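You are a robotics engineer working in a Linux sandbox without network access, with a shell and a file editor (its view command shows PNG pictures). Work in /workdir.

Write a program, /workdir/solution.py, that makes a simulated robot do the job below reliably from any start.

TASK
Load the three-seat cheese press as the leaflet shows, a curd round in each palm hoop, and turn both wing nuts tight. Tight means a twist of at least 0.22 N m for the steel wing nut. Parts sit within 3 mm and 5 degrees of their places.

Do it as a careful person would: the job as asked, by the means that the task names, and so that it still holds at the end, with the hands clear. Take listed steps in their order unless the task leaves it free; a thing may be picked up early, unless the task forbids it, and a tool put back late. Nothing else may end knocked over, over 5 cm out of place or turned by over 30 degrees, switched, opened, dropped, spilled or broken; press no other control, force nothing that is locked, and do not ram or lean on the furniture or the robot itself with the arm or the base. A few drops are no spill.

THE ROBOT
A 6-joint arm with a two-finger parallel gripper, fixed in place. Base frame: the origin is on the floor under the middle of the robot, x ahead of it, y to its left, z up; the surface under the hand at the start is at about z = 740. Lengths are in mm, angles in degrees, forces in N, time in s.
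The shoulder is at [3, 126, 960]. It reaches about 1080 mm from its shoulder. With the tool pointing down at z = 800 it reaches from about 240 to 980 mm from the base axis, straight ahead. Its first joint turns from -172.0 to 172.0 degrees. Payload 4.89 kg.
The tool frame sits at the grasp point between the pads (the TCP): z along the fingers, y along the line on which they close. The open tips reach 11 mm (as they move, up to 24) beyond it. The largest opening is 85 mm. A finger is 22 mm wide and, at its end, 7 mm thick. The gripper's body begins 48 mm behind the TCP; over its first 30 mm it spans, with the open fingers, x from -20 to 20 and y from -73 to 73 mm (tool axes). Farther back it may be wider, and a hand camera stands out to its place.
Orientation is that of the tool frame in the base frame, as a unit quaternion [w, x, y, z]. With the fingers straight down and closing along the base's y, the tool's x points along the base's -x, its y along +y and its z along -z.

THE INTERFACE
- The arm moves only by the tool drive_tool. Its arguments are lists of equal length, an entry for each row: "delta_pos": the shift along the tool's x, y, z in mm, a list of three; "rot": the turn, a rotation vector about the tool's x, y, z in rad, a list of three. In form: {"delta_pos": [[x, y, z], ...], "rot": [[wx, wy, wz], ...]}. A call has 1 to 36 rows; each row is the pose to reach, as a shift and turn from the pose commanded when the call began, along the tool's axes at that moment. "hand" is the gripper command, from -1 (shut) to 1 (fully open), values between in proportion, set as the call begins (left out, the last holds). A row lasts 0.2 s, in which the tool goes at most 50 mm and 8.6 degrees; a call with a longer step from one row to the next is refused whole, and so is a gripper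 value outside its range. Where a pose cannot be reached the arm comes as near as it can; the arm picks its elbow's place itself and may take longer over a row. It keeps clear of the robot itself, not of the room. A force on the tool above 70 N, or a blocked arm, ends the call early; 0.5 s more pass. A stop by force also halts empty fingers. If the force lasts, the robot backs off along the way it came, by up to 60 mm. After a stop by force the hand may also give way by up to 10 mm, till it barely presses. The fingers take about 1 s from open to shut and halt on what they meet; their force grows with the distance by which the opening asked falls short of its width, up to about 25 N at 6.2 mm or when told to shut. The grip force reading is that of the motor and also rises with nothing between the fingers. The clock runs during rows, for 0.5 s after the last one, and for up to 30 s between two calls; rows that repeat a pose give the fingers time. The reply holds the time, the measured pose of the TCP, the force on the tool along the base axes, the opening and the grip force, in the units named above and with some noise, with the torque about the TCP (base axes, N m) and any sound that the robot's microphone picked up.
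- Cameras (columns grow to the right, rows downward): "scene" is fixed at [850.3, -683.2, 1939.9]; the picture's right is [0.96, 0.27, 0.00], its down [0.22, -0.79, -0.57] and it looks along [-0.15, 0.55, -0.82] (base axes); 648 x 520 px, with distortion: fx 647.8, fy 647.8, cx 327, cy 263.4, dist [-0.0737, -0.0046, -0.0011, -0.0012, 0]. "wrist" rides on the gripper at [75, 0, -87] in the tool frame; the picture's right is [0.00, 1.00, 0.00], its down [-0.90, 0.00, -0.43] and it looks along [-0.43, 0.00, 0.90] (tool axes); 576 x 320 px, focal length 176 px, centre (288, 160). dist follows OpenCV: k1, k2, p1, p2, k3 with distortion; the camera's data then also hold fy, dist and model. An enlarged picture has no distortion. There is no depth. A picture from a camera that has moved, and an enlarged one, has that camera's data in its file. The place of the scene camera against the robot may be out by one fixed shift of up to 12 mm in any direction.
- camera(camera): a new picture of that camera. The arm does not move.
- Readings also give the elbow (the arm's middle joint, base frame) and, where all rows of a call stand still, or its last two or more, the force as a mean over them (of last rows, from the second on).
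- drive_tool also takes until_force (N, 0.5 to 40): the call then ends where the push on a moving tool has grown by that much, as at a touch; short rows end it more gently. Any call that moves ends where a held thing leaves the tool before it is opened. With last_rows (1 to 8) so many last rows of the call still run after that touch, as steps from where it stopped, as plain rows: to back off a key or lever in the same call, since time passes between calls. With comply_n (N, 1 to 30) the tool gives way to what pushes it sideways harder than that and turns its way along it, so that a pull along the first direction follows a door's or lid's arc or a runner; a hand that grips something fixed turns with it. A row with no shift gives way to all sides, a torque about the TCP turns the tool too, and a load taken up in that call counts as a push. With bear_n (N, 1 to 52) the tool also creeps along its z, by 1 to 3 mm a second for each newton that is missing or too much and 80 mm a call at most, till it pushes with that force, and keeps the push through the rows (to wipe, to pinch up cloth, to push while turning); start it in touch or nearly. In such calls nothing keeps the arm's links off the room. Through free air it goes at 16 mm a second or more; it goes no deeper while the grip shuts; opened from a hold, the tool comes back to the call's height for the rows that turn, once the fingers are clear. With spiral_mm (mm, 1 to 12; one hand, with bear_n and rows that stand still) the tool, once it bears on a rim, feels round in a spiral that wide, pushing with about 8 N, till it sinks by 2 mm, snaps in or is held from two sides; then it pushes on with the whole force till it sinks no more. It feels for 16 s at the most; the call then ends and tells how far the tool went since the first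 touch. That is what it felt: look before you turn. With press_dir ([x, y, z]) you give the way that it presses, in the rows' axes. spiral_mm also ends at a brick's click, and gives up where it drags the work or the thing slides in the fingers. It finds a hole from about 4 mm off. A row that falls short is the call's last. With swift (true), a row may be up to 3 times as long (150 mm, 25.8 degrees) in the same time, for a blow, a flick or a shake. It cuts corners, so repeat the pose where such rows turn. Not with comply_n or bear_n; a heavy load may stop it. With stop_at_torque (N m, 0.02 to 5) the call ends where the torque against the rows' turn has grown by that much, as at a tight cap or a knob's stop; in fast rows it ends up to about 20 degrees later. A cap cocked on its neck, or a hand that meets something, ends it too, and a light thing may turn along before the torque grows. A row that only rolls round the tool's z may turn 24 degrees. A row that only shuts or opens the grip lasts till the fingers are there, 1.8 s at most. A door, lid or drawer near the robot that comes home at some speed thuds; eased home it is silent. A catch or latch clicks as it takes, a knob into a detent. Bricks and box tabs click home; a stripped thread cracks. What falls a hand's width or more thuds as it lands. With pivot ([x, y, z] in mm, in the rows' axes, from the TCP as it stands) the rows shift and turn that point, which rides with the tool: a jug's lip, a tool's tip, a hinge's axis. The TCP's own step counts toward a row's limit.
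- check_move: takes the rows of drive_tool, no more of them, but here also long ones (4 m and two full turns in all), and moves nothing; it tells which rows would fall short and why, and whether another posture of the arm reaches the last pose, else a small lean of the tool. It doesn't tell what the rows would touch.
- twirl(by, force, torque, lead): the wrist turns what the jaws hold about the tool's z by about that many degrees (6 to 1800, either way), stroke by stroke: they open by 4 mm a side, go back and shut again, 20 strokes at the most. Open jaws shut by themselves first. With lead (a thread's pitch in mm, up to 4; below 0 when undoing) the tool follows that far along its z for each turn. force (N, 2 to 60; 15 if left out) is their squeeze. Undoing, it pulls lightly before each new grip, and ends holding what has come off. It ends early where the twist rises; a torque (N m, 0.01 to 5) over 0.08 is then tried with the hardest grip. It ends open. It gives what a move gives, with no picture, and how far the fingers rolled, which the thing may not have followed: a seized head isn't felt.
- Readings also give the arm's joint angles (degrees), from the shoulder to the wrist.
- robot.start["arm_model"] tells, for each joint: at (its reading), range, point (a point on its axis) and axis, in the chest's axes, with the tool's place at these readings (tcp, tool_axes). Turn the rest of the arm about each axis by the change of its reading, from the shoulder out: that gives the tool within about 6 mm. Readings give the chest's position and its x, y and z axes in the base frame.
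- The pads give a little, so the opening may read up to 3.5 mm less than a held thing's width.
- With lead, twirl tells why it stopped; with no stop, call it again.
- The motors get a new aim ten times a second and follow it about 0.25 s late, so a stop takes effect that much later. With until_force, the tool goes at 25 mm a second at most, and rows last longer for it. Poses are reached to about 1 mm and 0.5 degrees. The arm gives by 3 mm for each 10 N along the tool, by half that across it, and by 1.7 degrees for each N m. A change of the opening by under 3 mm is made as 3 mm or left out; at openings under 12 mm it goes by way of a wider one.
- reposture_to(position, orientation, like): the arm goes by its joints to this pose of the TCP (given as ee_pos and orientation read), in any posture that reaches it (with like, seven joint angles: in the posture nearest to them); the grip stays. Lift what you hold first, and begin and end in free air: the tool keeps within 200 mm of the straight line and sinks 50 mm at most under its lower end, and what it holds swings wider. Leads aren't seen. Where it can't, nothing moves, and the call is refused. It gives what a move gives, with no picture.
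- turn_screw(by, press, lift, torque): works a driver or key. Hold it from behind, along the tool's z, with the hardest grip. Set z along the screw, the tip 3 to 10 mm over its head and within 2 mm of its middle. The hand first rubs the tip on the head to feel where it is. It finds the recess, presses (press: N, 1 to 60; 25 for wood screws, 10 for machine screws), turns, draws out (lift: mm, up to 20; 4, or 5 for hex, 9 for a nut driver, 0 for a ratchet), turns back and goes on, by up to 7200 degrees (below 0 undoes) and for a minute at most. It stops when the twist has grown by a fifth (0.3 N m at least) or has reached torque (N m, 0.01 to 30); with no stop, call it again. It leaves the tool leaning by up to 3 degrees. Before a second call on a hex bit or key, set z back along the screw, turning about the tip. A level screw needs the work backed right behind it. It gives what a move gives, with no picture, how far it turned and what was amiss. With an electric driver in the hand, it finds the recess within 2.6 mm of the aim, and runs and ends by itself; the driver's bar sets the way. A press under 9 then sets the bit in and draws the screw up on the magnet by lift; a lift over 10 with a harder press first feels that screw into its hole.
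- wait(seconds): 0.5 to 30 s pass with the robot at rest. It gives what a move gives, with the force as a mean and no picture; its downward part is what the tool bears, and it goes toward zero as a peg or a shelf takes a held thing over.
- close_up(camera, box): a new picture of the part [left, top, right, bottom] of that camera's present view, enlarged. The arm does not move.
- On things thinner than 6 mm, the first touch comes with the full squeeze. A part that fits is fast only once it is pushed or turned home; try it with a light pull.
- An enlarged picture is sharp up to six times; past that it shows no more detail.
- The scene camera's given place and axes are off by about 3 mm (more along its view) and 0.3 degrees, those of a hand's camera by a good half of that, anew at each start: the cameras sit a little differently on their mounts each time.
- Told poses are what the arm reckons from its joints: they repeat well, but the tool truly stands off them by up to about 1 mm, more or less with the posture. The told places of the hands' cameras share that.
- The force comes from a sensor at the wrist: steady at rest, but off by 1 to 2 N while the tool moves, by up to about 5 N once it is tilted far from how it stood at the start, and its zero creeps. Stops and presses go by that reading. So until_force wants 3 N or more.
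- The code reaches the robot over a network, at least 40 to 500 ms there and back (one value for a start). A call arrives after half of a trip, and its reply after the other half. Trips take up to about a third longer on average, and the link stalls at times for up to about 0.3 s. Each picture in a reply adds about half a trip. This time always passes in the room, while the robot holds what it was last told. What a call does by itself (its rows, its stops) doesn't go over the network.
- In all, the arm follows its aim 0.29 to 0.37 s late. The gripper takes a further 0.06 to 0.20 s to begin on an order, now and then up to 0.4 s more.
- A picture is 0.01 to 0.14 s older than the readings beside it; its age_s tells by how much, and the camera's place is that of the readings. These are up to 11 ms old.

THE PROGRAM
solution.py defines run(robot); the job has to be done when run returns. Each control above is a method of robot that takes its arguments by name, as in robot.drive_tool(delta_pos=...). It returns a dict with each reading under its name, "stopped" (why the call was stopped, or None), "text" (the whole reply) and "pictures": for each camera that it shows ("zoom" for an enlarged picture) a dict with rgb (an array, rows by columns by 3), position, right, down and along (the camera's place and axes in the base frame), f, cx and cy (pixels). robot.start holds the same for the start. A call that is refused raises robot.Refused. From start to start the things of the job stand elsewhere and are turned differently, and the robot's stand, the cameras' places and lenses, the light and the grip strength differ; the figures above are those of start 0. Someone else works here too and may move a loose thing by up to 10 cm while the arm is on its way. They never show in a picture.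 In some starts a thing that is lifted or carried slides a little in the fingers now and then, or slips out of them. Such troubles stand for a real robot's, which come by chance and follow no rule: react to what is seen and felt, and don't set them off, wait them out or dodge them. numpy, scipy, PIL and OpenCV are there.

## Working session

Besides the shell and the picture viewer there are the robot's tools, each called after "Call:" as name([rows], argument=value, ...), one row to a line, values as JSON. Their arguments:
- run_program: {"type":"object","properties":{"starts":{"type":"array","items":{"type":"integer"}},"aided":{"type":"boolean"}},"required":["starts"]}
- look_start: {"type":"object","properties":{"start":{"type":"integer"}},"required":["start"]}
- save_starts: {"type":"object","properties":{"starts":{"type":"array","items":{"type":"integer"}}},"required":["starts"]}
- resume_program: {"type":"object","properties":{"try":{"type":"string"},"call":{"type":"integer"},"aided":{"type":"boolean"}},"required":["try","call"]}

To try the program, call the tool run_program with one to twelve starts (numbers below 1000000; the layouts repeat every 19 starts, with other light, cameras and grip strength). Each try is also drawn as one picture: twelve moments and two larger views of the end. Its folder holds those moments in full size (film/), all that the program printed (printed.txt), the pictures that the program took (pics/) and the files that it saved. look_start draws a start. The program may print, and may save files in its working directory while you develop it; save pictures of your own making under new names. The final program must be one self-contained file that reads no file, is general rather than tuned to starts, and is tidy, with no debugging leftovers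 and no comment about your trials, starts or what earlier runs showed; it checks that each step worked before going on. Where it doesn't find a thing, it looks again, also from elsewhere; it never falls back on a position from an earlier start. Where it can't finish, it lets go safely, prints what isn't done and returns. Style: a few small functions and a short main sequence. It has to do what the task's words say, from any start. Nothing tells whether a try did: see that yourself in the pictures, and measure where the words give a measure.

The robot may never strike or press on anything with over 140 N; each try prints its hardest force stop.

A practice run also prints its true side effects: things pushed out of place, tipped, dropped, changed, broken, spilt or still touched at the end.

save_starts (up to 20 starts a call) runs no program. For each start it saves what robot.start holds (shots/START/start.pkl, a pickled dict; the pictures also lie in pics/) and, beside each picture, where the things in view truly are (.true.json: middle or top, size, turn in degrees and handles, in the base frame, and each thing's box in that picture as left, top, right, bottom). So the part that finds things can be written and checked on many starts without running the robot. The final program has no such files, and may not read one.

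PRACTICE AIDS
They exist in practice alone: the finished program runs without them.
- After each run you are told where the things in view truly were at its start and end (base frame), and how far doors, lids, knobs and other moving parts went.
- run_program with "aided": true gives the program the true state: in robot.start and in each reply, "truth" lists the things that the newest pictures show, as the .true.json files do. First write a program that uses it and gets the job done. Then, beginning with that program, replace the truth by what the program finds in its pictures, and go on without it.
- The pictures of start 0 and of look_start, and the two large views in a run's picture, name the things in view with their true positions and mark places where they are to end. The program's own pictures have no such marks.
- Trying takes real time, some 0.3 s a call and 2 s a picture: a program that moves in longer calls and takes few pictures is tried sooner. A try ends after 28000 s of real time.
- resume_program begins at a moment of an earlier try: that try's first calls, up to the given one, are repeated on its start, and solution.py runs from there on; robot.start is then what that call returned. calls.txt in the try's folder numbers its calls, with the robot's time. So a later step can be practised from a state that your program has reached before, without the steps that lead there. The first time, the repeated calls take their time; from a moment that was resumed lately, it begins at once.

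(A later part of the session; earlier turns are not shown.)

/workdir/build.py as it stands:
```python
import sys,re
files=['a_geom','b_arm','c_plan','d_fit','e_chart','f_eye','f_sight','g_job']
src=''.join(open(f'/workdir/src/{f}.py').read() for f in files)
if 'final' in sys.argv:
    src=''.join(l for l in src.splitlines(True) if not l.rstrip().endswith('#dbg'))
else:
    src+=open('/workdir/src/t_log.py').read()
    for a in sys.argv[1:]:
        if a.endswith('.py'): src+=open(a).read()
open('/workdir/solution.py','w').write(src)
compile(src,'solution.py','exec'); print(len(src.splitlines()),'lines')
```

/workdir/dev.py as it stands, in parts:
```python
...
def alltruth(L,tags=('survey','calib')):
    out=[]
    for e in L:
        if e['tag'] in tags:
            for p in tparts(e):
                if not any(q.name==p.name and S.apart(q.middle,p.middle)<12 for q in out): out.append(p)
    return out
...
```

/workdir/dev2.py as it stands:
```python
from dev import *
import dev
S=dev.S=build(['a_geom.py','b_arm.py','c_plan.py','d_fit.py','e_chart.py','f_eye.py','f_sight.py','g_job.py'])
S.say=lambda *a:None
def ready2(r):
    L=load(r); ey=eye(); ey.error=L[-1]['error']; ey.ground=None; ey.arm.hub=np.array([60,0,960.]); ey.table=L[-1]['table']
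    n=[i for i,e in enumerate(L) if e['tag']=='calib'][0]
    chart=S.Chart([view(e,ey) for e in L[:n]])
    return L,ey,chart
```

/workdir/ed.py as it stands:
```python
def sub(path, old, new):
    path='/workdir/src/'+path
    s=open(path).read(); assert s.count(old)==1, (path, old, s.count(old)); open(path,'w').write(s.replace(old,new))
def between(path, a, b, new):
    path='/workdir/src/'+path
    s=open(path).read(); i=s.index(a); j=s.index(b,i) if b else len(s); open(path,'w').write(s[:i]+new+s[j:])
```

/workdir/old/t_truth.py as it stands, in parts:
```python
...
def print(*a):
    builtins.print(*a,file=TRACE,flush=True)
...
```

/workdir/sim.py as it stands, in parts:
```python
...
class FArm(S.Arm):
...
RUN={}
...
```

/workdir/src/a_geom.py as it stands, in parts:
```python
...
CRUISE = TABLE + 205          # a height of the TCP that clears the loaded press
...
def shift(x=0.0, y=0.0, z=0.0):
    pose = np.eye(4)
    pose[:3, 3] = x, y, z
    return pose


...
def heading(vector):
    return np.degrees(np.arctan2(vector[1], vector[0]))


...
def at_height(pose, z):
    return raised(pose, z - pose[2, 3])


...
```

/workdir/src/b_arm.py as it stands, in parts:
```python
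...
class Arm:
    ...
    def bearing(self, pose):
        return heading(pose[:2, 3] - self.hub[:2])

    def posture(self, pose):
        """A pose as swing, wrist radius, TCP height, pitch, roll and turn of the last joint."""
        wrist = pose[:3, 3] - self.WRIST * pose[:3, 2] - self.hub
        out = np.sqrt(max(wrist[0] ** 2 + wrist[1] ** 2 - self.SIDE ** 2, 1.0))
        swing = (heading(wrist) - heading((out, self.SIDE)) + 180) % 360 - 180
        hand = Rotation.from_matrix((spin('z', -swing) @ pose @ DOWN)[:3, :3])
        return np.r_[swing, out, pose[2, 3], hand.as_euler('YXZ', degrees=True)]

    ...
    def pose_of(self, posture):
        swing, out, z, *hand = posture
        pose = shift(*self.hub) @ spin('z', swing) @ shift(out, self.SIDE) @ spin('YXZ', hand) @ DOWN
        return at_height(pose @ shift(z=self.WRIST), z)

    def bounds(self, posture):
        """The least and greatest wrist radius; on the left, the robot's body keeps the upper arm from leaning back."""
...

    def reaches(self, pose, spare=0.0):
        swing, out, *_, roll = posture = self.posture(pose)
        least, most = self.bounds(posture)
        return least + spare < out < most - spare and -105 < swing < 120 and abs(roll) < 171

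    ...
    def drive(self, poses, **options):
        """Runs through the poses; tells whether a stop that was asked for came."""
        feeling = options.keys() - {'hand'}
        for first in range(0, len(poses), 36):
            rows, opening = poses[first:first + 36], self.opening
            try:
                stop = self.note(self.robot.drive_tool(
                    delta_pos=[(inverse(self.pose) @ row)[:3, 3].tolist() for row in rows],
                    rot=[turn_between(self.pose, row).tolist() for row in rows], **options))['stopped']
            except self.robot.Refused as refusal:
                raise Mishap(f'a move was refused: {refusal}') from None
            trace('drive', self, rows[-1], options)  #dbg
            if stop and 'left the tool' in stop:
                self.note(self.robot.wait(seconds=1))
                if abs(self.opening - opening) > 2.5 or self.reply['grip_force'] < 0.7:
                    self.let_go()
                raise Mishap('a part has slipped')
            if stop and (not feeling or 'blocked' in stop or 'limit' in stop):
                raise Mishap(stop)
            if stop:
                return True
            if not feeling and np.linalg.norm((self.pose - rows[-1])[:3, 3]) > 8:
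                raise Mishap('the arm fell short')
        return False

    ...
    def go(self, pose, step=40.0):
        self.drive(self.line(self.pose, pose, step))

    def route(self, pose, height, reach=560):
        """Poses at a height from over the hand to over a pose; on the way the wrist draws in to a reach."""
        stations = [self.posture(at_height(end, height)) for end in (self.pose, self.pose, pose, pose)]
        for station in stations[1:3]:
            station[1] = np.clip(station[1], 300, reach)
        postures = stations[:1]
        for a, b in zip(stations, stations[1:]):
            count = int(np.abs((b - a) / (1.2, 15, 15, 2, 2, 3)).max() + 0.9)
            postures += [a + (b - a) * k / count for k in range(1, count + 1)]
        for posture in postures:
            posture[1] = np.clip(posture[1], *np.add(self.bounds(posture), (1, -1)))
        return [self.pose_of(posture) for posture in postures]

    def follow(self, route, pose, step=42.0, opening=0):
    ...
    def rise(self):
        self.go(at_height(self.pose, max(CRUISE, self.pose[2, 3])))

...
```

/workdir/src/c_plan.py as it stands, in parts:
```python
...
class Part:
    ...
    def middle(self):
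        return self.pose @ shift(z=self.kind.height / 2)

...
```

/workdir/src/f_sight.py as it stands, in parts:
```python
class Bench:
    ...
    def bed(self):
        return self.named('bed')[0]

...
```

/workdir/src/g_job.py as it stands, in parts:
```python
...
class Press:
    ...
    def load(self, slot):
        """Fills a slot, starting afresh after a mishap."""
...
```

View /workdir/tmp/m2.png

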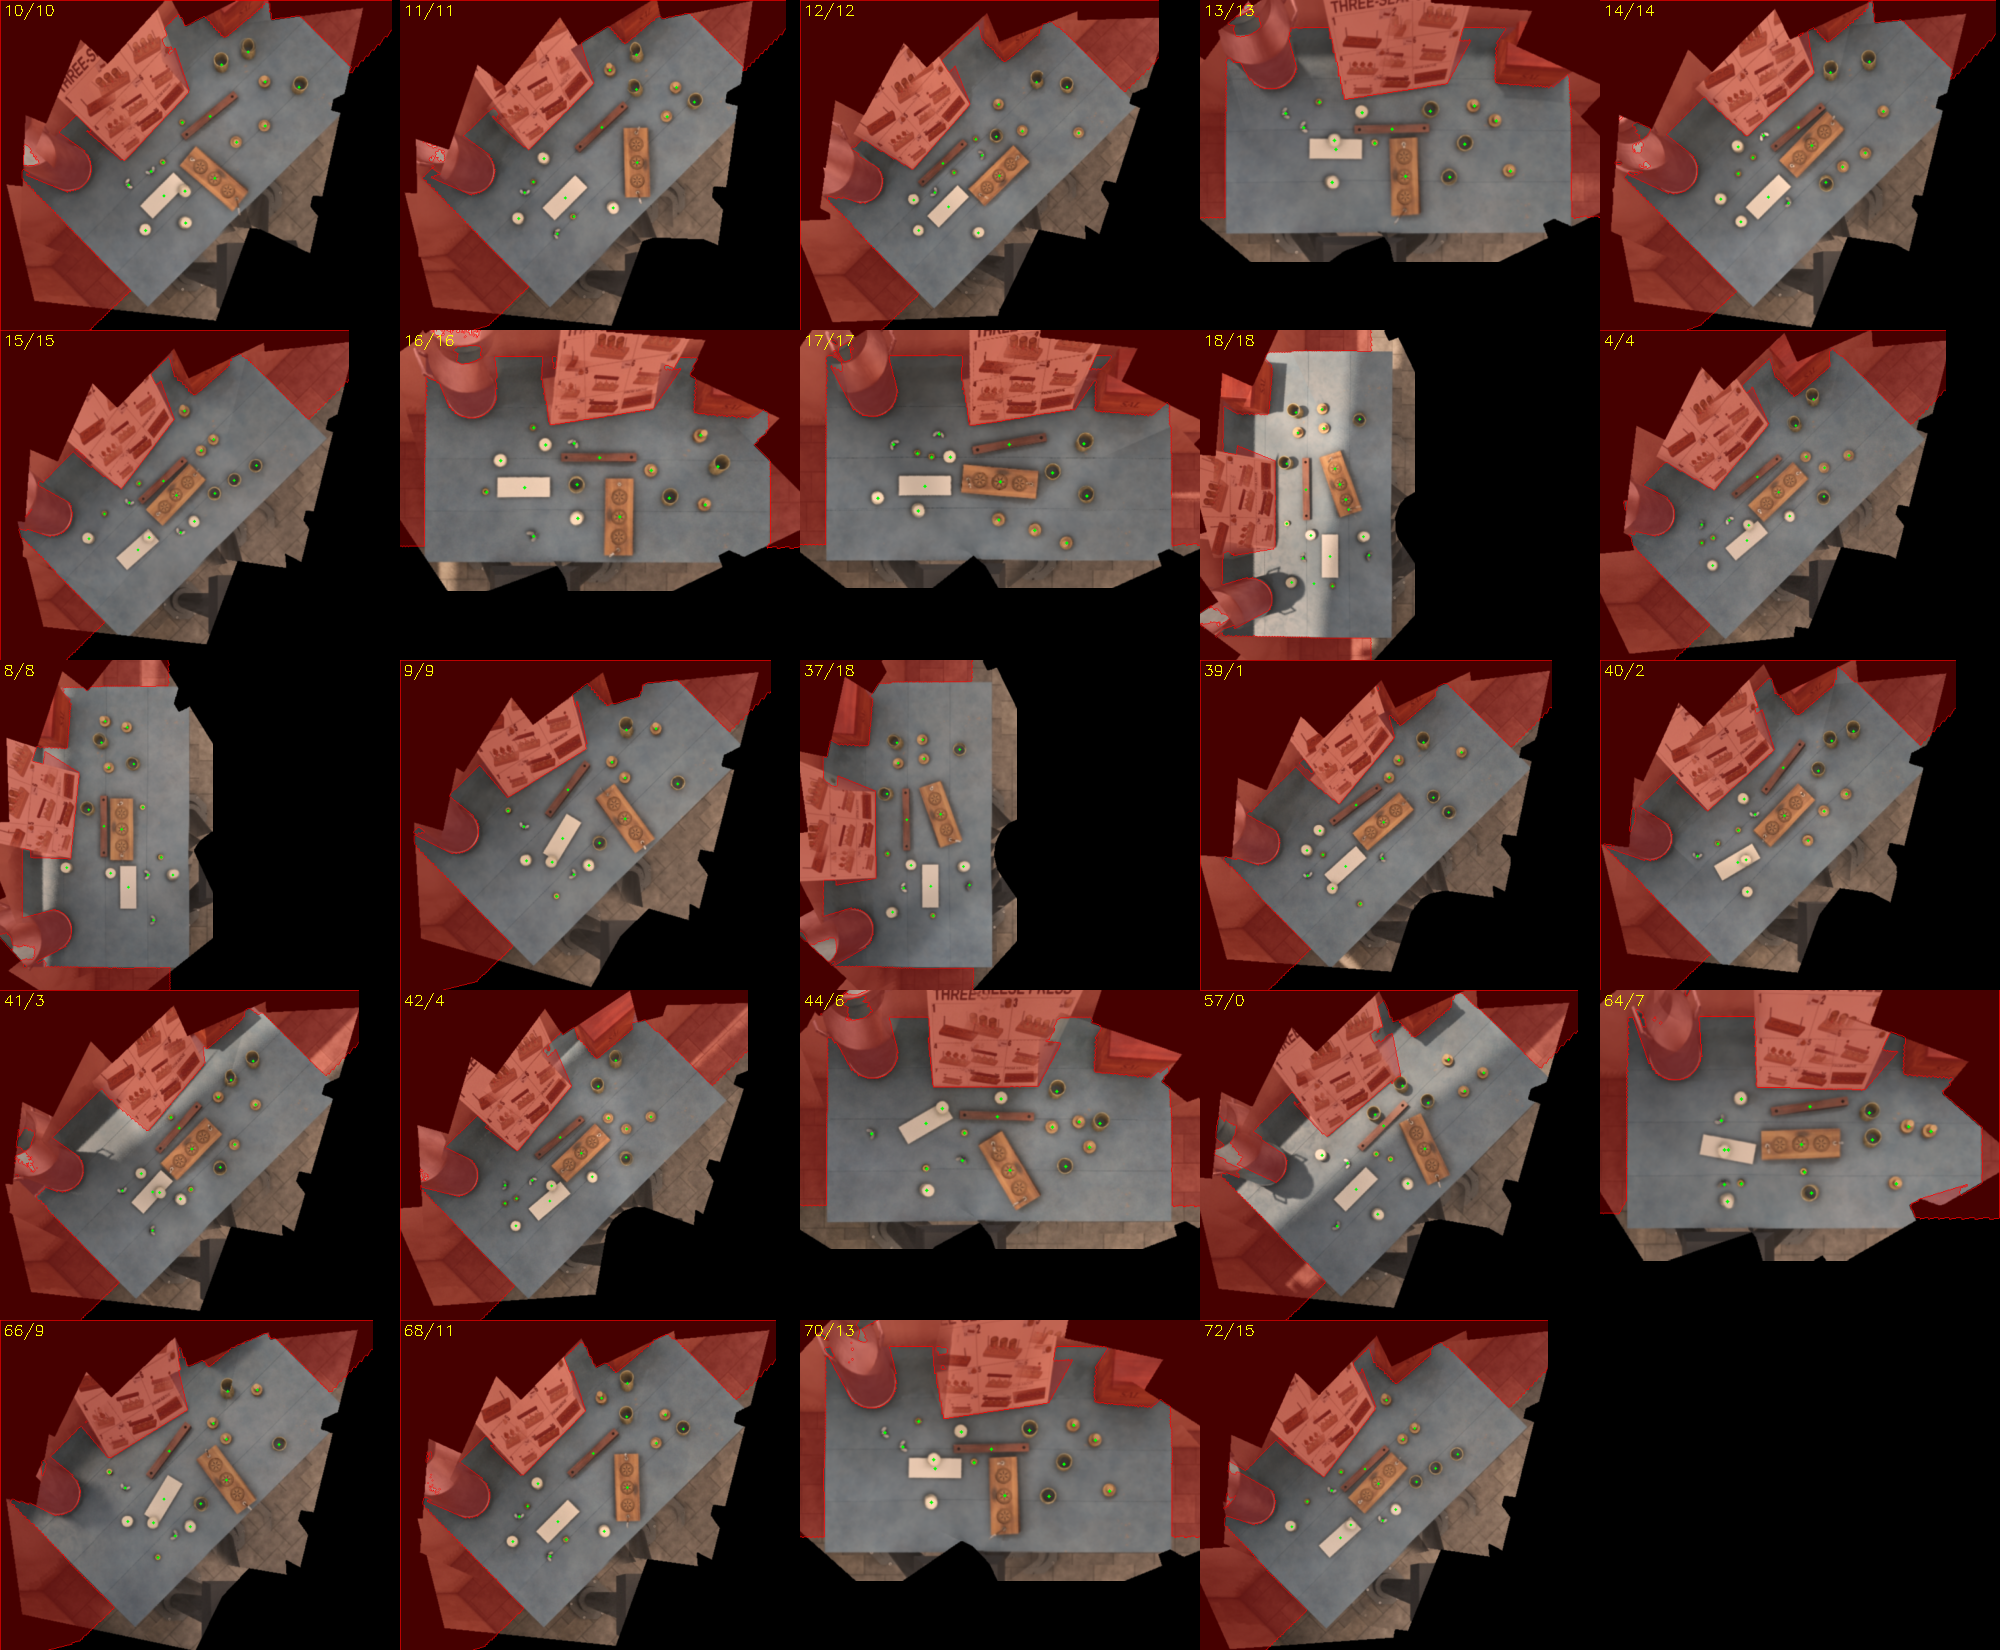

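```bash
cd /workdir && grep -l "leant" runs/*/trace.txt; grep -ho "{'[a-z][^{}]*}$" runs/03*/trace.txt | grep -v "^{'hand\|^{'until\|^{'bear\|^{'stop_at" | sed 's/[0-9.-]\+/N/g' | sort | uniq -c | sort -rn | head -20
```

```text
runs/019_start7/trace.txt
runs/033_start64/trace.txt
    252 {'stops so far': N}
     29 {'the tool went since the first touch': [N, N, N]}
      9 {'out of reach, approached as far as the arm can': 'row N (row N: joint N at its end (N is at the shoulder); short by N mm and N degrees)'}
      2 {'heard': 'thud'}
      1 {'the wrist leant on something, up to N N': '', 'stops so far': N}
```

```bash
cd /workdir && n=$(grep -n "left the tool" runs/033_start70/trace.txt | head -1 | cut -d: -f1); sed -n "$((n-6)),$((n+32))p" runs/033_start70/trace.txt | cut -c1-250; grep -c "left the tool" runs/03*/trace.txt | tr '\n' ' '
```

```text
  look curd 0.96 [670.3 -48.9 740. ] tilt 0 moved 0.8 ERR [ 0.3 -0.9  0. ] ttilt 0 dyaw 
  grasp curd [670. -49. 779.] merit 10.0 room 30 slant 0 roll 2 opening 66
  travel cost 0 height 204
    t=202.8 p=[670.3, -48.9, 825.0] e=[-0.0, -0.0, 0.5] F=[0.4, -0.6, -0.6] T=[0.08, 0.05, 0.02] w=66.9 gf=0.1 q6=-2.2 {'hand': 0.5529411764705883}  
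    t=207.2 p=[671.0, -49.2, 779.6] e=[0.7, -0.3, 0.1] F=[-0.1, -1.0, -0.8] T=[0.16, -0.02, 0.01] w=66.9 gf=0.1 q6=-2.2 {'until_force': 4.0}  
    t=208.7 p=[671.1, -49.2, 779.6] e=[0.0, 0.0, 0.0] F=[-0.3, -1.2, -0.6] T=[0.18, -0.04, 0.01] w=54.9 gf=0.0 q6=-2.2 54  
    t=210.9 p=[671.0, -49.2, 779.7] e=[0.0, 0.0, 0.0] F=[-0.4, -1.1, -1.0] T=[0.19, -0.08, 0.01] w=48.9 gf=3.0 q6=-2.2 47.43595505617978 stopped in row 2: the held thing left the tool; the commanded pose is  
  travel cost 16 height 140
    t=216.8 p=[325.1, -124.9, 857.0] e=[-0.2, 0.4, 0.3] F=[-0.1, -0.1, 0.8] T=[0.0, 0.0, 0.0] w=48.0 gf=0.0 q6=-55.5   {'heard': 'thud'}
    pic 27 under hoop
  shows hoop 0.73
    pic 28 held curd
  held curd 0.01 [ 0.9 -0.2  3.7] 0.2 ERR [ -65.7 -197.3   73.6] ttilt 0 dyaw 
  MISHAP the curd is not in the fingers as it was
  aside [384. -95. 740.] tilt 0 merit 0
  travel cost 8 height 98
    t=220.6 p=[384.8, -94.8, 800.0] e=[-0.3, 0.2, 0.3] F=[-0.4, -0.9, -0.5] T=[0.14, -0.05, 0.02] w=48.0 gf=0.1 q6=-39.6   
    t=223.5 p=[385.8, -95.2, 775.7] e=[0.7, -0.2, 0.0] F=[-0.1, -1.0, 0.3] T=[0.15, -0.02, 0.02] w=48.0 gf=0.0 q6=-39.5 {'until_force': 4.0}  
    t=225.0 p=[385.8, -95.2, 775.8] e=[0.0, 0.0, 0.0] F=[-0.3, -0.7, 0.5] T=[0.12, -0.03, 0.02] w=63.9 gf=0.2 q6=-39.5 64.0  
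    t=226.8 p=[386.3, -95.1, 945.0] e=[0.5, 0.1, 0.0] F=[-0.8, -0.1, 0.1] T=[0.03, -0.11, -0.01] w=63.9 gf=0.0 q6=-39.4   
  grasp curd [385. -95. 775.] merit 9.8 room 27 slant 0 roll 9 opening 66
  travel cost 0 height 205
    t=230.4 p=[384.4, -95.6, 944.9] e=[-0.6, -0.4, -0.1] F=[0.2, -0.8, -0.7] T=[0.13, 0.03, -0.01] w=67.2 gf=0.1 q6=-10.1 {'hand': 0.5529411764705883}  
    pic 29 far curd
  look curd 0.05 [ 388.3 -119.1  765. ] tilt 90 moved 24.1 ERR [  14.3 -191.6   10. ] ttilt 0 dyaw 
  search curd [385. -95. 736.]
  travel cost 0 height 270
    t=233.9 p=[385.5, -95.6, 1009.7] e=[0.5, -0.4, -0.3] F=[-0.2, -1.2, -0.7] T=[0.18, -0.02, 0.0] w=85.2 gf=0.1 q6=22.2 {'hand': 1.0}  
    pic 30 search curd
  travel cost 0 height 270
    t=238.9 p=[385.4, -94.7, 1009.9] e=[0.4, 0.5, -0.1] F=[-0.7, -0.7, -0.1] T=[0.1, -0.08, 0.0] w=85.2 gf=0.2 q6=-68.2 {'hand': 1.0}  
    pic 31 search curd
  found curd 0.63 [645.1 -54.4 740. ] 0
  grasp curd [391.  72. 779.] merit 9.2 room 58 slant 0 roll 11 opening 66
  travel cost 0 height 205
    t=254.9 p=[391.2, 71.9, 945.1] e=[0.3, -0.4, 0.1] F=[-0.8, -0.8, -1.6] T=[0.13, -0.11, 0.03] w=66.0 gf=0.1 q6=-10.8 {'hand': 0.5529411764705883}  
    pic 32 far curd
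  look curd 0.97 [389.6  71.9 740. ] tilt 0 moved 1.4 ERR [ 0.6 -0.1  0. ] ttilt 0 dyaw 
  grasp curd [390.  72. 779.] merit 9.9 room 58 slant 0 roll 11 opening 66
runs/030_start20/trace.txt:2 runs/030_start21/trace.txt:2 runs/030_start22/trace.txt:1 runs/030_start23/trace.txt:0 runs/030_start25/trace.txt:0 runs/030_start27/trace.txt:0 runs/030_start38/trace.txt:0 runs/030_start45/trace.txt:0 runs/030_start46/trace.txt:0 runs/030_start62/trace.txt:4 runs/032_start22/trace.txt:1 runs/032_start27/trace.txt:0 runs/032_start28/trace.txt:0 runs/032_start29/trace.txt:0 runs/032_start30/trace.txt:0 runs/032_start31/trace.txt:0 runs/032_start32/trace.txt:2 runs/032_start33/trace.txt:4 runs/032_start34/trace.txt:0 runs/032_start35/trace.txt:1 runs/032_start36/trace.txt:1 runs/032_start46/trace.txt:0 runs/033_start37/trace.txt:0 runs/033_start39/trace.txt:1 runs/033_start40/trace.txt:1 runs/033_start41/trace.txt:0 runs/033_start42/trace.txt:0 runs/033_start44/trace.txt:0 runs/033_start57/trace.txt:0 runs/033_start64/trace.txt:0 runs/033_start66/trace.txt:2 runs/033_start68/trace.txt:0 runs/033_start70/trace.txt:3 runs/033_start72/trace.txt:4 
```

```bash
cd /workdir && grep "left the tool" runs/02[5-9]*/trace.txt runs/03*/trace.txt | sed 's/runs\///; s/\/trace.txt: */ /; s/stopped in row/row/; s/: the held thing.*is//; s/ F=.* w=/ w=/' | cut -c1-150; grep -B3 -A3 "thud" runs/03*/trace.txt | cut -c1-230 | head -30
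```

```text
025_start2 t=460.8 p=[689.0, 259.8, 810.3] e=[-43.3, 73.6, -110.8] w=0.0 gf=22.7 q6=-95.3  row 17 
025_start3 t=263.4 p=[480.5, 421.5, 779.6] e=[0.0, 0.0, 0.0] w=48.8 gf=3.4 q6=2.1 47.605109489051095 row 2  
025_start4 t=614.8 p=[325.2, 673.1, 765.1] e=[0.0, 0.0, 0.0] w=14.1 gf=11.7 q6=-47.2  row 2  
025_start4 t=683.5 p=[358.2, 638.3, 765.0] e=[0.0, 0.0, 0.0] w=14.1 gf=20.9 q6=45.8  row 2  
025_start4 t=764.2 p=[348.3, 633.4, 765.3] e=[0.0, 0.0, 0.0] w=13.1 gf=16.8 q6=10.0  row 1  
025_start5 t=159.2 p=[492.8, -574.3, 840.5] e=[23.1, -199.9, 0.5] w=11.5 gf=1.1 q6=-25.4  row 7  
025_start5 t=270.9 p=[362.0, -186.8, 837.4] e=[1.0, 1.2, -19.2] w=46.5 gf=0.0 q6=-62.4  row 14 
025_start5 t=666.6 p=[513.9, -175.2, 772.0] e=[0.0, 0.0, 0.0] w=28.1 gf=24.9 q6=81.0  row 1  
025_start6 t=287.4 p=[341.5, 182.9, 779.1] e=[0.0, 0.0, 0.0] w=48.8 gf=3.4 q6=-5.8 47.28880778588808 row 2  
025_start6 t=345.9 p=[476.7, -479.0, 812.6] e=[33.1, -152.1, -46.5] w=0.0 gf=24.5 q6=-32.9  row 7  
029_start11 t=302.1 p=[641.1, -25.0, 812.7] e=[65.5, -15.5, -46.6] w=0.0 gf=14.7 q6=-13.6  row 12 
029_start11 t=625.3 p=[328.6, 428.9, 809.9] e=[-372.3, 235.3, -111.4] w=0.0 gf=22.5 q6=12.6  row 7  
029_start11 t=665.5 p=[507.8, 367.9, 809.3] e=[-192.7, 174.0, -111.9] w=0.0 gf=21.0 q6=-54.8  row 13 
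029_start16 t=418.0 p=[677.7, -23.0, 797.5] e=[440.4, 259.2, -111.0] w=0.0 gf=19.1 q6=0.1  row 4  
029_start17 t=238.1 p=[437.2, 291.0, 778.7] e=[0.0, 0.0, 0.0] w=48.8 gf=4.3 q6=-8.4 47.38480725623583 row 2  
029_start17 t=423.2 p=[613.4, -261.3, 796.4] e=[25.7, 79.0, -111.7] w=0.0 gf=34.6 q6=42.7  row 16 
030_start20 t=476.3 p=[576.2, 130.3, 848.7] e=[-1.4, -0.7, -60.1] w=0.0 gf=30.1 q6=49.0  row 28 
030_start20 t=527.3 p=[265.6, 393.3, 824.8] e=[-141.5, 66.4, -83.5] w=0.0 gf=30.8 q6=28.5  row 14 
030_start21 t=295.4 p=[266.1, 388.9, 837.4] e=[-316.0, 56.5, -19.5] w=47.6 gf=0.0 q6=13.7  row 6  
030_start21 t=736.4 p=[476.5, 295.9, 921.3] e=[0.4, 0.6, -0.6] w=0.0 gf=33.5 q6=-148.2  row 6  
030_start22 t=74.6 p=[583.1, 54.7, 839.5] e=[-0.2, 0.5, -0.2] w=46.0 gf=0.6 q6=36.0  row 12 
030_start62 t=106.2 p=[555.6, -566.5, 840.8] e=[163.7, -179.3, 0.3] w=10.8 gf=1.7 q6=-9.4  row 5  
030_start62 t=225.5 p=[297.2, -300.7, 856.5] e=[0.0, -0.2, -0.9] w=47.6 gf=0.1 q6=-80.9  row 6  
030_start62 t=819.3 p=[530.2, -133.8, 810.3] e=[38.8, 35.6, 0.3] w=0.0 gf=25.9 q6=58.6  row 4  
030_start62 t=843.1 p=[490.8, -170.1, 809.6] e=[0.5, 0.8, -112.0] w=0.0 gf=26.0 q6=-140.0  row 7  
032_start22 t=501.3 p=[758.4, 163.5, 862.2] e=[0.5, 0.3, -59.6] w=0.0 gf=24.4 q6=-141.8  row 22 
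032_start32 t=74.7 p=[375.6, -365.3, 811.9] e=[37.3, -39.7, -28.2] w=24.7 gf=1.1 q6=-34.7  row 8  
032_start32 t=333.8 p=[536.5, -382.7, 811.9] e=[38.1, -63.8, -47.7] w=0.0 gf=17.8 q6=-41.7  row 10 
032_start33 t=103.6 p=[911.3, 33.5, 801.1] e=[-0.1, -0.3, -0.2] w=40.5 gf=1.7 q6=-7.1  row 7  
032_start33 t=166.4 p=[749.4, -65.1, 811.8] e=[172.4, -142.0, -27.7] w=28.1 gf=1.4 q6=-1.5  row 8  
032_start33 t=485.4 p=[717.9, 220.9, 910.0] e=[0.1, 0.4, 0.0] w=0.0 gf=6.7 q6=52.2  row 8  {'heard': 'thud'}
032_start33 t=714.3 p=[393.0, 208.1, 810.1] e=[-91.4, 39.9, -112.1] w=0.0 gf=31.7 q6=3.2  row 4  
032_start35 t=246.3 p=[620.7, 9.4, 779.6] e=[0.0, 0.0, 0.0] w=49.2 gf=6.2 q6=2.1 47.61041162227603 row 2  
032_start36 t=172.3 p=[611.1, -33.4, 837.7] e=[15.2, 257.2, -18.8] w=46.8 gf=0.0 q6=7.5  row 5  
033_start39 t=196.3 p=[523.7, 606.3, 780.0] e=[0.0, 0.0, 0.0] w=48.7 gf=3.5 q6=-2.2 47.25769230769231 row 2  
033_start40 t=391.3 p=[526.4, 103.6, 812.9] e=[27.9, -27.1, -46.6] w=0.0 gf=16.7 q6=31.9  row 6  
033_start66 t=290.1 p=[440.1, 480.6, 780.1] e=[0.0, 0.0, 0.0] w=48.8 gf=4.3 q6=-6.2 47.631116389548694 row 2  
033_start66 t=327.6 p=[532.6, 290.4, 814.7] e=[-100.5, 131.7, -42.7] w=47.6 gf=0.0 q6=104.9  row 10 
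033_start70 t=210.9 p=[671.0, -49.2, 779.7] e=[0.0, 0.0, 0.0] w=48.9 gf=3.0 q6=-2.2 47.43595505617978 row 2  
033_start70 t=266.1 p=[390.0, 71.7, 779.6] e=[0.0, 0.0, 0.0] w=48.9 gf=4.0 q6=-11.4 47.43595505617978 row 2  
033_start70 t=595.5 p=[650.8, 250.8, 799.0] e=[31.3, -26.5, 9.8] w=0.0 gf=3.6 q6=59.6  row 6  
033_start72 t=106.0 p=[579.2, 121.6, 839.3] e=[89.4, -105.4, -0.1] w=6.8 gf=1.6 q6=26.2  row 8  
033_start72 t=424.9 p=[627.9, 371.8, 822.2] e=[-0.3, 0.4, -87.0] w=0.0 gf=30.5 q6=65.6  row 5  
033_start72 t=481.8 p=[649.6, 428.8, 796.8] e=[-72.0, 146.9, -111.5] w=0.0 gf=32.8 q6=15.7  row 8  
033_start72 t=681.4 p=[480.3, 521.1, 799.0] e=[23.0, -26.0, 9.6] w=0.0 gf=17.0 q6=51.3  row 5  
runs/032_start33/trace.txt-    t=480.1 p=[726.5, 209.8, 768.7] e=[-0.4, 0.2, 0.6] F=[0.2, -0.3, 0.3] T=[0.04, 0.03, 0.03] w=47.9 gf=0.0 q6=55.5 {'until_force': 4.0}  
runs/032_start33/trace.txt-    t=481.9 p=[726.5, 209.8, 768.7] e=[0.0, 0.0, 0.0] F=[1.5, -0.9, 2.2] T=[0.13, 0.17, 0.0] w=32.0 gf=38.5 q6=55.5   
runs/032_start33/trace.txt-  travel cost 0 height 59
runs/032_start33/trace.txt:    t=485.4 p=[717.9, 220.9, 910.0] e=[0.1, 0.4, 0.0] F=[0.0, 0.0, -0.4] T=[-0.02, -0.01, 0.0] w=0.0 gf=6.7 q6=52.2  stopped in row 8: the held thing left the tool; the commanded pose is  {'heard': 'thud
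runs/032_start33/trace.txt-  MISHAP a part has slipped
runs/032_start33/trace.txt-    t=488.6 p=[717.9, 220.9, 910.0] e=[0.0, 0.0, 0.0] F=[0.0, 0.0, -0.6] T=[-0.02, 0.0, 0.0] w=16.0 gf=0.0 q6=52.2 16.0  
runs/032_start33/trace.txt-    t=489.6 p=[717.8, 220.7, 945.3] e=[-0.1, -0.2, 0.3] F=[0.1, -0.9, -0.1] T=[0.12, 0.01, 0.01] w=16.0 gf=0.0 q6=52.3   
--
runs/033_start70/trace.txt-    t=208.7 p=[671.1, -49.2, 779.6] e=[0.0, 0.0, 0.0] F=[-0.3, -1.2, -0.6] T=[0.18, -0.04, 0.01] w=54.9 gf=0.0 q6=-2.2 54  
runs/033_start70/trace.txt-    t=210.9 p=[671.0, -49.2, 779.7] e=[0.0, 0.0, 0.0] F=[-0.4, -1.1, -1.0] T=[0.19, -0.08, 0.01] w=48.9 gf=3.0 q6=-2.2 47.43595505617978 stopped in row 2: the held thing left the tool; the commanded pose
runs/033_start70/trace.txt-  travel cost 16 height 140
runs/033_start70/trace.txt:    t=216.8 p=[325.1, -124.9, 857.0] e=[-0.2, 0.4, 0.3] F=[-0.1, -0.1, 0.8] T=[0.0, 0.0, 0.0] w=48.0 gf=0.0 q6=-55.5   {'heard': 'thud'}
runs/033_start70/trace.txt-    pic 27 under hoop
runs/033_start70/trace.txt-  shows hoop 0.73
runs/033_start70/trace.txt-    pic 28 held curd
```

```bash
cd /workdir && grep -h " w=4[89]\.[0-9] gf=" runs/03[023]*/trace.txt | grep -v "hand" | sed 's/.* w=\([0-9.]*\) gf=\([0-9.]*\).*/\2/' | sort -n | awk '{a[int($1*2)/2]++} END{for(k in a) print k,a[k]}' | sort -n | head -20 | tr '\n' ';'; grep -n -B3 -A12 "leant" runs/019_start7/trace.txt | cut -c1-250 | head -24
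```

```text
0 92;1 1;1.5 6;2 15;2.5 61;3 96;3.5 97;4 83;4.5 40;5 6;5.5 10;6 15;6.5 4;7.5 4;320-  travel cost 27 height 204
321-    t=403.9 p=[657.8, -352.4, 912.0] e=[-0.4, 0.6, 0.6] F=[0.0, -1.3, -0.5] T=[0.09, -0.04, 0.01] w=47.9 gf=0.2 q6=-138.0 {'hand': 0.12941176470588234}  
322-    t=405.3 p=[658.3, -353.8, 813.5] e=[0.1, -0.8, -0.3] F=[0.3, -1.2, -0.4] T=[0.08, -0.01, -0.02] w=47.9 gf=0.0 q6=-138.0 {'hand': 0.12941176470588234}  
323:    t=409.5 p=[658.2, -364.0, 794.2] e=[0.0, -11.0, 25.4] F=[-0.4, -0.2, 0.0] T=[0.0, -0.07, 0.02] w=47.9 gf=0.1 q6=-139.5 {'until_force': 4.0} stopped in row 13: the arm was blocked (forearm on something outside); {'the forearm leant on somethin
324-  MISHAP the fingers met something beside a beam
325-    t=411.2 p=[658.1, -364.5, 794.1] e=[0.0, 0.0, 0.0] F=[0.1, -0.3, -0.1] T=[0.02, -0.05, -0.01] w=63.9 gf=0.1 q6=-139.5 63.9  {'hardest press of base, trunk or arm so far': '79 N', 'stops so far': 1}
326-    t=412.8 p=[657.4, -363.9, 945.2] e=[-0.7, 0.6, 0.2] F=[-0.1, -1.1, -0.6] T=[0.04, -0.07, 0.01] w=63.9 gf=0.2 q6=-139.5   {'hardest press of base, trunk or arm so far': '79 N', 'stops so far': 1}
327-  grasp beam [ 659. -362.  768.] merit -1.1 room 0 slant 0 roll -40 opening 48
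328-  travel cost 66 height 205
329-    t=421.4 p=[625.7, -341.3, 944.8] e=[0.5, 0.1, -0.2] F=[-0.6, -0.6, -0.4] T=[0.08, -0.07, 0.0] w=47.9 gf=0.1 q6=39.6 {'hand': 0.12941176470588234}  {'hardest press of base, trunk or arm so far': '79 N', 'stops so far': 1}
330-    pic 59 far beam
331-  look beam 0.74 [ 659.6 -363.2  740. ] tilt 0 moved 1.1 ERR [-0.4 -0.2  0. ] ttilt 0
332-  grasp beam [ 660. -363.  768.] merit -0.5 room 0 slant 0 roll -40 opening 48
333-  travel cost 198 height 205
334-    t=425.1 p=[660.1, -363.3, 813.1] e=[0.5, -0.1, 0.0] F=[-0.4, -0.9, 0.2] T=[0.12, -0.03, 0.0] w=47.9 gf=0.0 q6=39.7 {'hand': 0.12941176470588234}  {'hardest press of base, trunk or arm so far': '79 N', 'stops so far': 1}
335-    t=429.6 p=[659.5, -364.2, 768.4] e=[-0.1, -1.0, 0.3] F=[-0.3, -1.1, 0.3] T=[0.15, -0.02, 0.0] w=47.9 gf=0.0 q6=40.1 {'until_force': 4.0}  {'hardest press of base, trunk or arm so far': '79 N', 'stops so far': 1}
```

```bash
cd /workdir && python - <<'E'
from ed import *
sub('b_arm.py',"""            if stop and 'left the tool' in stop:
""","""            if 'left the tool' in (stop or '') or self.held and self.reply['grip_force'] < 0.7:
""")
E
cat tmp/s0.txt tmp/s1.txt | grep -v "\[\]$" | cut -c1-330; cat tmp/s0.txt tmp/s1.txt | wc -l; cat src/d_fit.py
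```

```text
4 3 none
8 6 [('short', 'collar', [122.0, 470.0, 945.0, -0.0, 0.0, -31.0]), ('short', 'collar', [124.0, 470.0, 945.0, -0.0, 0.0, -29.0])]
8 10 [('short', 'curd', [123.0, 470.0, 945.0, -0.0, 0.0, -43.0]), ('short', 'curd', [129.0, 470.0, 945.0, -0.0, 0.0, -40.0])]
18 4 none
18 5 none
18 9 [('short', 'hoop', [55.0, 330.0, 945.0, 0.0, 0.0, -36.0]), ('short', 'curd', [55.0, 330.0, 945.0, 0.0, 0.0, -36.0]), ('short', 'follower', [55.0, 330.0, 945.0, 0.0, 0.0, -36.0]), ('short', 'collar', [60.0, 305.0, 908.0, 0.0, 0.0, -42.0]), ('short', 'collar', [60.0, 305.0, 910.0, 0.0, 0.0, -42.0]), ('STOP', 'nut', 'the bed i
1 4 [('grasp', 'beam', -8, 10, [649.0, 425.0]), ('route', 'beam', -8, 4, 10, False), ('route', 'beam', -11, 3, 25, True)]
1 6 [('grasp', 'beam', -8, 10, [646.0, 427.0]), ('route', 'beam', -8, 16, 22, False)]
5 4 [('grasp', 'nut', 0, 71, [532.0, -214.0])]
7 3 [('grasp', 'nut', 0, 83, [450.0, -262.0])]
9 5 [('route', 'nut', -4, 26, 33, False), ('route', 'nut', -6, 3, 26, True)]
152

# ---------------------------------------------------------------- fitting shapes to pictures

FAINT = 0.015    # the weakest gradient that counts as an edge


def hand_solids(opening):
    """The convex pieces of the hand that block the wrist camera's view."""
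    end, pad = tip(opening), opening / 2
    finger = [box((-12, 12), (pad - 0.5, pad + 9), (end - 38, end + 0.5)),
              np.vstack([box((-8, 8), (pad + 6, pad + 12), (end - 12,)),
                         box((-20, 20), (pad + 4, pad + 28), (end - 40,)),
                         box((-20, 20), (15, 76), (-50, -78))])]
    return finger + [solid * (1, -1, 1) for solid in finger] + [box((-37, 37), (-30, 30), (-52, -78))]


class View:
    """A picture of the wrist camera, with the means to hold shapes against it."""

    def __init__(self, picture, eye):
        self.eye, self.opening = eye, eye.arm.opening
        self.told = camera_pose(picture)
        self.tool = self.told @ inverse(eye.mount)
        self.f, self.centre = picture['f'], np.array([picture['cx'], picture['cy']]) - 0.5
        light = np.log(picture['rgb'].astype(np.float32) + 10)
        self.image = np.dstack([light[..., 0] - light[..., 1], light[..., 2] - light[..., 1], light[..., 1]])
        self.open = np.zeros(light.shape[:2], np.float32)
        self.open[2:-2, 2:-2] = 1
        for solid in hand_solids(self.opening):
            self.hide(moved(self.tool, solid))
        self.cache = {}

    @property
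    def camera(self):
        return self.told @ self.eye.error

    def project(self, points):
        camera = self.camera
        local = (points - camera[:3, 3]) @ camera[:3, :3]
        return self.centre + self.f * local[..., :2] / np.maximum(local[..., 2:], 10)

    def scale(self, pose):
        """Pixels to a millimetre at a pose."""
        return self.f / max((inverse(self.told) @ pose)[2, 3], 10)

    def hide(self, solid):
        cv2.fillConvexPoly(self.open, cv2.convexHull(self.project(solid).astype(np.int32)), 0)

    @staticmethod
    def sample(image, pixels):
        pixels = np.atleast_3d(pixels.astype(np.float32).T).T if pixels.ndim < 3 else pixels.astype(np.float32)
        return cv2.remap(image, pixels, None, cv2.INTER_LINEAR)

    def edges(self, blur):
        """Colour gradients as strength and doubled direction."""
        blur = max(round(blur * 2) / 2, 0.8)
        if blur not in self.cache:
            smooth = cv2.GaussianBlur(self.image * np.float32([2, 2, 1]), (0, 0), blur)
            dy, dx = (slope * blur for slope in np.gradient(smooth, axis=(0, 1)))
            self.cache[blur] = np.dstack([(dx * dx + dy * dy).sum(2), (dx * dx - dy * dy).sum(2), (2 * dx * dy).sum(2)])
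        return self.cache[blur]

    def grain(self, blur):
        """Edge directions, about 1 long on any clear edge, and where the picture is open."""
        key = 'grain', max(round(blur * 2) / 2, 0.8)
        if key not in self.cache:
            edges = self.edges(blur)
            near = cv2.GaussianBlur(edges[..., 0], (0, 0), 1.5 * key[1])
            weight = self.open / (0.5 * edges[..., 0] + near * 0.8 + FAINT ** 2)
            self.cache[key] = np.dstack([edges[..., 1] * weight, edges[..., 2] * weight, self.open])
        return self.cache[key]

    def tint(self, name):
        """How well each pixel has the colour of a part."""
        if name not in self.cache:
            self.cache[name] = likeness(cv2.blur(self.image, (3, 3)) - self.eye.ground, name) * self.open
        return self.cache[name]

    def outline(self, name, pose, count, marks=True):
        """A shape's edge points in its own frame, their normals in the picture, and how many are outer ones."""
        loops = []
        for solid in SOLIDS[name]:
            pixels = self.project(moved(pose, solid)).astype(np.float32)
            loops.append(solid[cv2.convexHull(pixels, returnPoints=False)[:, 0]])
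        solids = len(loops)
        sight = self.told[:3, 3] - pose[:3, 3]
        if marks and sight @ pose[:3, 2] > 0.5 * np.linalg.norm(sight):
            loops += MARKS.get(name, [])
        loops = [np.vstack([loop, loop[:1]]) for loop in loops]
        drawn = [self.project(moved(pose, loop)) for loop in loops]
        sides = [np.diff(line, axis=0) for line in drawn]
        runs = [np.r_[0, np.cumsum(np.hypot(*side.T) + 1e-9)] for side in sides]
        pitch = sum(run[-1] for run in runs) / count
        points, normals = [], []
        for k, (loop, side, run) in enumerate(zip(loops, sides, runs)):
            at = np.arange(pitch * (k * 0.618 % 1), run[-1] - 1e-6, pitch)
            i = np.searchsorted(run, at, 'right') - 1
            length = (run[i + 1] - run[i])[:, None]
            share = (at - run[i])[:, None] / length
            pixels, keep = drawn[k][i] + share * side[i], np.ones(len(at), bool)
            for other in range(solids) if k < solids else ():
                if other != k:
                    offset = pixels[:, None] - drawn[other][:-1]
                    keep &= (sides[other][:, 0] * offset[..., 1] < sides[other][:, 1] * offset[..., 0]).any(1)
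            points.append((loop[i] + share * (loop[i + 1] - loop[i]))[keep])
            normals.append((side[i][:, ::-1] * (1, -1) / length)[keep])
        return np.vstack(points), np.vstack(normals), sum(map(len, points[:solids]))

    def trace(self, name, pose, reach, marks=True):
        """Model points, their normals, and the pixels of the best edges within reach."""
        points, normals, _ = self.outline(name, pose, 320 if name in ('bed', 'beam') else 140, marks)
        pixels = self.project(moved(pose, points))
        shown = self.sample(self.open, pixels)[0] > 0.99
        points, normals, pixels = points[shown], normals[shown], pixels[shown]
        if len(points) < 8:
            return points[:0], normals[:0], pixels[:0]
        span = max(reach * self.scale(pose), 2.5)
        steps = np.linspace(-span, span, 2 * int(span * 2) + 1)
        edges = self.sample(self.edges(span / 8), pixels[:, None] + steps[:, None] * normals[:, None])
        cosine, sine = doubled(normals)
        across = edges[..., 1] * cosine[:, None] + edges[..., 2] * sine[:, None]
        strength = np.sqrt(np.maximum(across, 0))
        peak = (strength >= ndimage.maximum_filter1d(strength, 3, axis=1)) & (across > 0.6 * edges[..., 0])
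        peak[:, [0, -1]] = False
        merit = peak * strength * np.exp(-(steps / span) ** 2)
        best = merit.argmax(1)
        rows = np.arange(len(best))
        around = strength[rows[:, None], np.clip(best[:, None] + (-1, 0, 1), 0, len(steps) - 1)]
        vertex = 0.5 * (around[:, 0] - around[:, 2]) / np.minimum(around @ (1, -2, 1), -1e-9)
        found = merit[rows, best] > FAINT / 2
        hits = pixels + (steps[best] + np.clip(vertex, -0.5, 0.5) * (steps[1] - steps[0]))[:, None] * normals
        return points[found], normals[found], hits[found]

    def misses(self, pose, traced):
        """How far the traced points of a shape in this pose lie from their edges, in mm."""
        points, normals, hits = traced
        return ((self.project(moved(pose, points)) - hits) * normals).sum(1) / self.scale(pose)


def doubled(normals):
    """Cosine and sine of twice the angle of each normal."""
    return normals[:, 0] ** 2 - normals[:, 1] ** 2, 2 * normals.prod(1)


def likeness(colours, name):
    """From 0 to 1, how near colours are to that of a part."""
    tint = np.float32(KINDS[name].tint)
    depth = np.clip(colours[..., :2] @ tint / (tint @ tint), 0.95, 1.3)
    spread = 0.06 + 0.16 * np.hypot(*tint)
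    return np.exp(-np.square(colours[..., :2] - depth[..., None] * tint).sum(-1) / spread ** 2)


def camera_pose(picture):
    pose, axes = shift(*picture['position']), np.column_stack([picture['right'], picture['down'], picture['along']])
    pose[:3, :3] = Rotation.from_matrix(axes).as_matrix()
    return pose


def nudge(values):
    """The small pose made of three shifts and three turns."""
    pose = shift(*values[:3])
    pose[:3, :3] = Rotation.from_rotvec(values[3:], degrees=True).as_matrix()
    return pose


def match(views, name, poses, reach, step=2.0):
    """Slides each pose over the table, scoring its outline's edges and the colour within. Returns scores and poses."""
    grid = np.arange(-(reach // step), reach // step + 1) * step
    slides = box(grid, grid, (0,))
    results = []
    for pose in poses:
        edges = colour = shown = 0.0
        for view in views:
            points, normals, outer = view.outline(name, pose, 72, name != 'bed')
            pixels, scale = view.project(moved(pose, points) + slides[:, None]), view.scale(pose)
            grain = view.sample(view.grain(0.5 * step * scale), pixels)
            cosine, sine = doubled(normals)
            edges += (grain[..., 0] @ cosine + grain[..., 1] @ sine) / len(points)
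            colour += view.sample(view.tint(name), (pixels - 2.5 * scale * normals)[:, :outer:2]).mean(1)
            shown += grain[..., 2].mean(1)
        shown = np.maximum(shown + 0.1, 0.7)
        scores = edges / shown * np.minimum(0.25 + 1.25 * colour / shown, 1)
        results.append((scores.max(), shift(*slides[scores.argmax()]) @ pose))
    return results


def solve(misses, play, start, scale):
    """Robust Gauss-Newton; play is how far each value is expected to stray from 0."""
    values, free = np.array(start, float), np.flatnonzero(play)
    for _ in range(3):
        miss = misses(values)
        slopes = np.column_stack([(misses(values + 0.01 * np.eye(len(play))[k]) - miss) / 0.01 for k in free])
        weight = 1 / (scale ** 2 + miss ** 2) / 4
        prior = 1 / np.square(play)[free]
        values[free] -= np.linalg.solve((slopes.T * weight) @ slopes + np.diag(prior),
                                        (slopes.T * weight) @ miss + prior * values[free])
    return values


def fit(views, name, pose, play, reaches=(3, 2, 1.2), axes=np.eye(4), marks=True):
    """Pulls a pose onto the edges. Play is along and about the axes."""
    frame = axes.copy()
    frame[:3, 3] = moved(pose, (0, 0, KINDS[name].height / 2))
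    local, values = inverse(frame) @ pose, np.zeros(6)

    def misses(trial):
        placed = frame @ nudge(trial) @ local
        return np.concatenate([view.misses(placed, traced) for view, traced in zip(views, traces)])

    for reach in reaches:
        traces = [view.trace(name, frame @ nudge(values) @ local, reach, marks) for view in views]
        values = solve(misses, np.array(play, float), values, reach / 4)
    return frame @ nudge(values) @ local


def calibrate(eye, views, pose):
    """Finds how the wrist camera really sits, from pictures of the bed from all sides. Returns the bed's pose."""
    values = np.zeros(12)

    def misses(trial):
        eye.error = nudge(trial[6:])
        return np.concatenate([view.misses(pose @ nudge(trial[:6]), traced) for view, traced in zip(views, traces)])

    turned = [pose @ spin('z', turn) for turn in range(-3, 4)]
    poses = [max(match([view], 'bed', turned, 24, 3), key=lambda result: result[0])[1] for view in views]
    for reach in (12, 12, 9, 7, 5, 3, 2, 2, 1.5, 1.2):
        traces = [view.trace('bed', seen, reach, reach <= 2) for view, seen in zip(views, poses)]
        values = solve(misses, np.array([20, 20, 0, 0, 0, 5, 4, 4, 6, 0.5, 0.5, 0.5]), values, reach / 4)
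        eye.error, poses = nudge(values[6:]), [pose @ nudge(values[:6])] * len(views)
    return poses[0]
```

```bash
cd /workdir && cat > t33.py <<'E'
from sim import *
arm=FArm()
for k in sorted(RUN):
    L=load(RUN[k]); P=alltruth(L); bed=[p for p in P if p.name=='bed'][0]; t=L[-1]['table']
    edge=-cv2.pointPolygonTest(t,(60.,0.),True)
    row=[]
    for st in S.STUDS:
        p=S.at_height(bed.pose@S.shift(st),S.CRUISE)@S.DOWN; po=arm.posture(p); row.append((round(po[1]),round(po[0]),round(arm.bounds(po)[0])))
    near=min(P,key=lambda p:np.hypot(*(p.middle[:2,3]-(60,0))))
    builtins.print(k,'edge',round(edge),'bed',np.round(bed.pose[:2,3]),'r',round(np.hypot(*(bed.pose[:2,3]-(60,0)))),'brg',round(arm.bearing(bed.pose)),'yaw',round(S.heading(bed.pose[:,0])),'studs(out,swing,least)',sorted(row),'nearest',near.name,round(np.hypot(*(near.middle[:2,3]-(60,0)))),round(arm.bearing(near.middle)))
E
python t33.py
```

```text
0 edge 183 bed [564.  65.] r 508 brg 7 yaw -155 studs(out,swing,least) [(362, -19, 215), (619, -1, 215)] nearest curd 346 54
1 edge 236 bed [568. 294.] r 587 brg 30 yaw -49 studs(out,swing,least) [(561, 29, 274), (610, 6, 215)] nearest collar 423 75
2 edge 182 bed [570. 205.] r 550 brg 22 yaw -44 studs(out,swing,least) [(493, 20, 215), (600, -2, 215)] nearest follower 402 14
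3 edge 182 bed [597. 182.] r 567 brg 19 yaw -45 studs(out,swing,least) [(505, 17, 215), (621, -4, 215)] nearest curd 380 38
4 edge 184 bed [502. 292.] r 530 brg 33 yaw -46 studs(out,swing,least) [(504, 33, 305), (552, 7, 215)] nearest curd 401 36
5 edge 114 bed [ 376. -288.] r 428 brg -42 yaw -172 studs(out,swing,least) [(333, -80, 215), (503, -46, 215)] nearest curd 307 -32
6 edge 106 bed [ 393. -240.] r 410 brg -36 yaw -149 studs(out,swing,least) [(354, -75, 215), (458, -38, 215)] nearest curd 269 21
7 edge 117 bed [ 514. -328.] r 560 brg -36 yaw -89 studs(out,swing,least) [(475, -39, 215), (632, -57, 215)] nearest curd 237 -10
8 edge 175 bed [235. 517.] r 546 brg 71 yaw 0 studs(out,swing,least) [(501, 70, 343), (585, 47, 338)] nearest curd 271 100
9 edge 232 bed [629.  30.] r 570 brg 3 yaw 37 studs(out,swing,least) [(448, -23, 215), (668, -2, 215)] nearest collar 404 58
10 edge 182 bed [456. 153.] r 425 brg 21 yaw -130 studs(out,swing,least) [(287, -15, 215), (525, 13, 215)] nearest curd 345 55
11 edge 234 bed [574.  90.] r 522 brg 10 yaw -179 studs(out,swing,least) [(371, -7, 215), (637, -4, 215)] nearest curd 368 33
12 edge 176 bed [493. 169.] r 465 brg 21 yaw 134 studs(out,swing,least) [(410, 19, 215), (512, -6, 215)] nearest curd 311 60
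13 edge 117 bed [ 414. -222.] r 418 brg -32 yaw 2 studs(out,swing,least) [(289, -70, 215), (513, -39, 215)] nearest curd 337 12
14 edge 180 bed [647. 148.] r 605 brg 14 yaw -45 studs(out,swing,least) [(534, 12, 215), (668, -7, 215)] nearest nut 415 38
15 edge 203 bed [558. 299.] r 581 brg 31 yaw -44 studs(out,swing,least) [(545, 30, 280), (613, 7, 215)] nearest nut 422 41
16 edge 114 bed [ 368. -383.] r 491 brg -51 yaw 0 studs(out,swing,least) [(401, -84, 215), (566, -54, 215)] nearest nut 234 -9
17 edge 116 bed [ 503. -201.] r 486 brg -24 yaw -96 studs(out,swing,least) [(442, -26, 215), (525, -52, 215)] nearest follower 349 -34
18 edge 177 bed [250. 437.] r 477 brg 67 yaw 19 studs(out,swing,least) [(377, 61, 341), (557, 43, 338)] nearest curd 331 102
```

```bash
cd /workdir && python - <<'E'
from ed import *
sub('b_arm.py',"""    def reaches(self, pose, spare=0.0):""","""    def within(self, posture):
        \"\"\"The pose of a posture, moved in or out as far as the bounds demand.\"\"\"
        least, most = self.bounds(posture)
        return self.pose_of([posture[0], np.clip(posture[1], least + 1, most - 1), *posture[2:]])

    def reaches(self, pose, spare=0.0):""")
sub('b_arm.py',"""        for posture in postures:
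            posture[1] = np.clip(posture[1], *np.add(self.bounds(posture), (1, -1)))
        return [self.pose_of(posture) for posture in postures]
""","""        return [self.within(posture) for posture in postures]
""")
sub('b_arm.py',"""        self.go(at_height(self.pose, max(CRUISE, self.pose[2, 3])))""","""        self.go(self.within(self.posture(at_height(self.pose, max(CRUISE, self.pose[2, 3])))))""")
E
python build.py && (timeout 560 python sim.py 0 20 22 > tmp/s0.txt 2>&1 & timeout 560 python sim.py 1 20 22 > tmp/s1.txt 2>&1; wait); cat tmp/s0.txt tmp/s1.txt | grep -v "\[\]$" | cut -c1-300; cat tmp/s0.txt tmp/s1.txt | wc -l
```

```text
1534 lines
8 21 [('short', 'nut', [94.0, 361.0, 945.0, -0.0, -0.0, -44.0]), ('short', 'nut', [94.0, 322.0, 945.0, -0.0, 0.0, -44.0])]
14 21 none
5 20 [('grasp', 'nut', -1, 83, [305.0, -213.0])]
38
```

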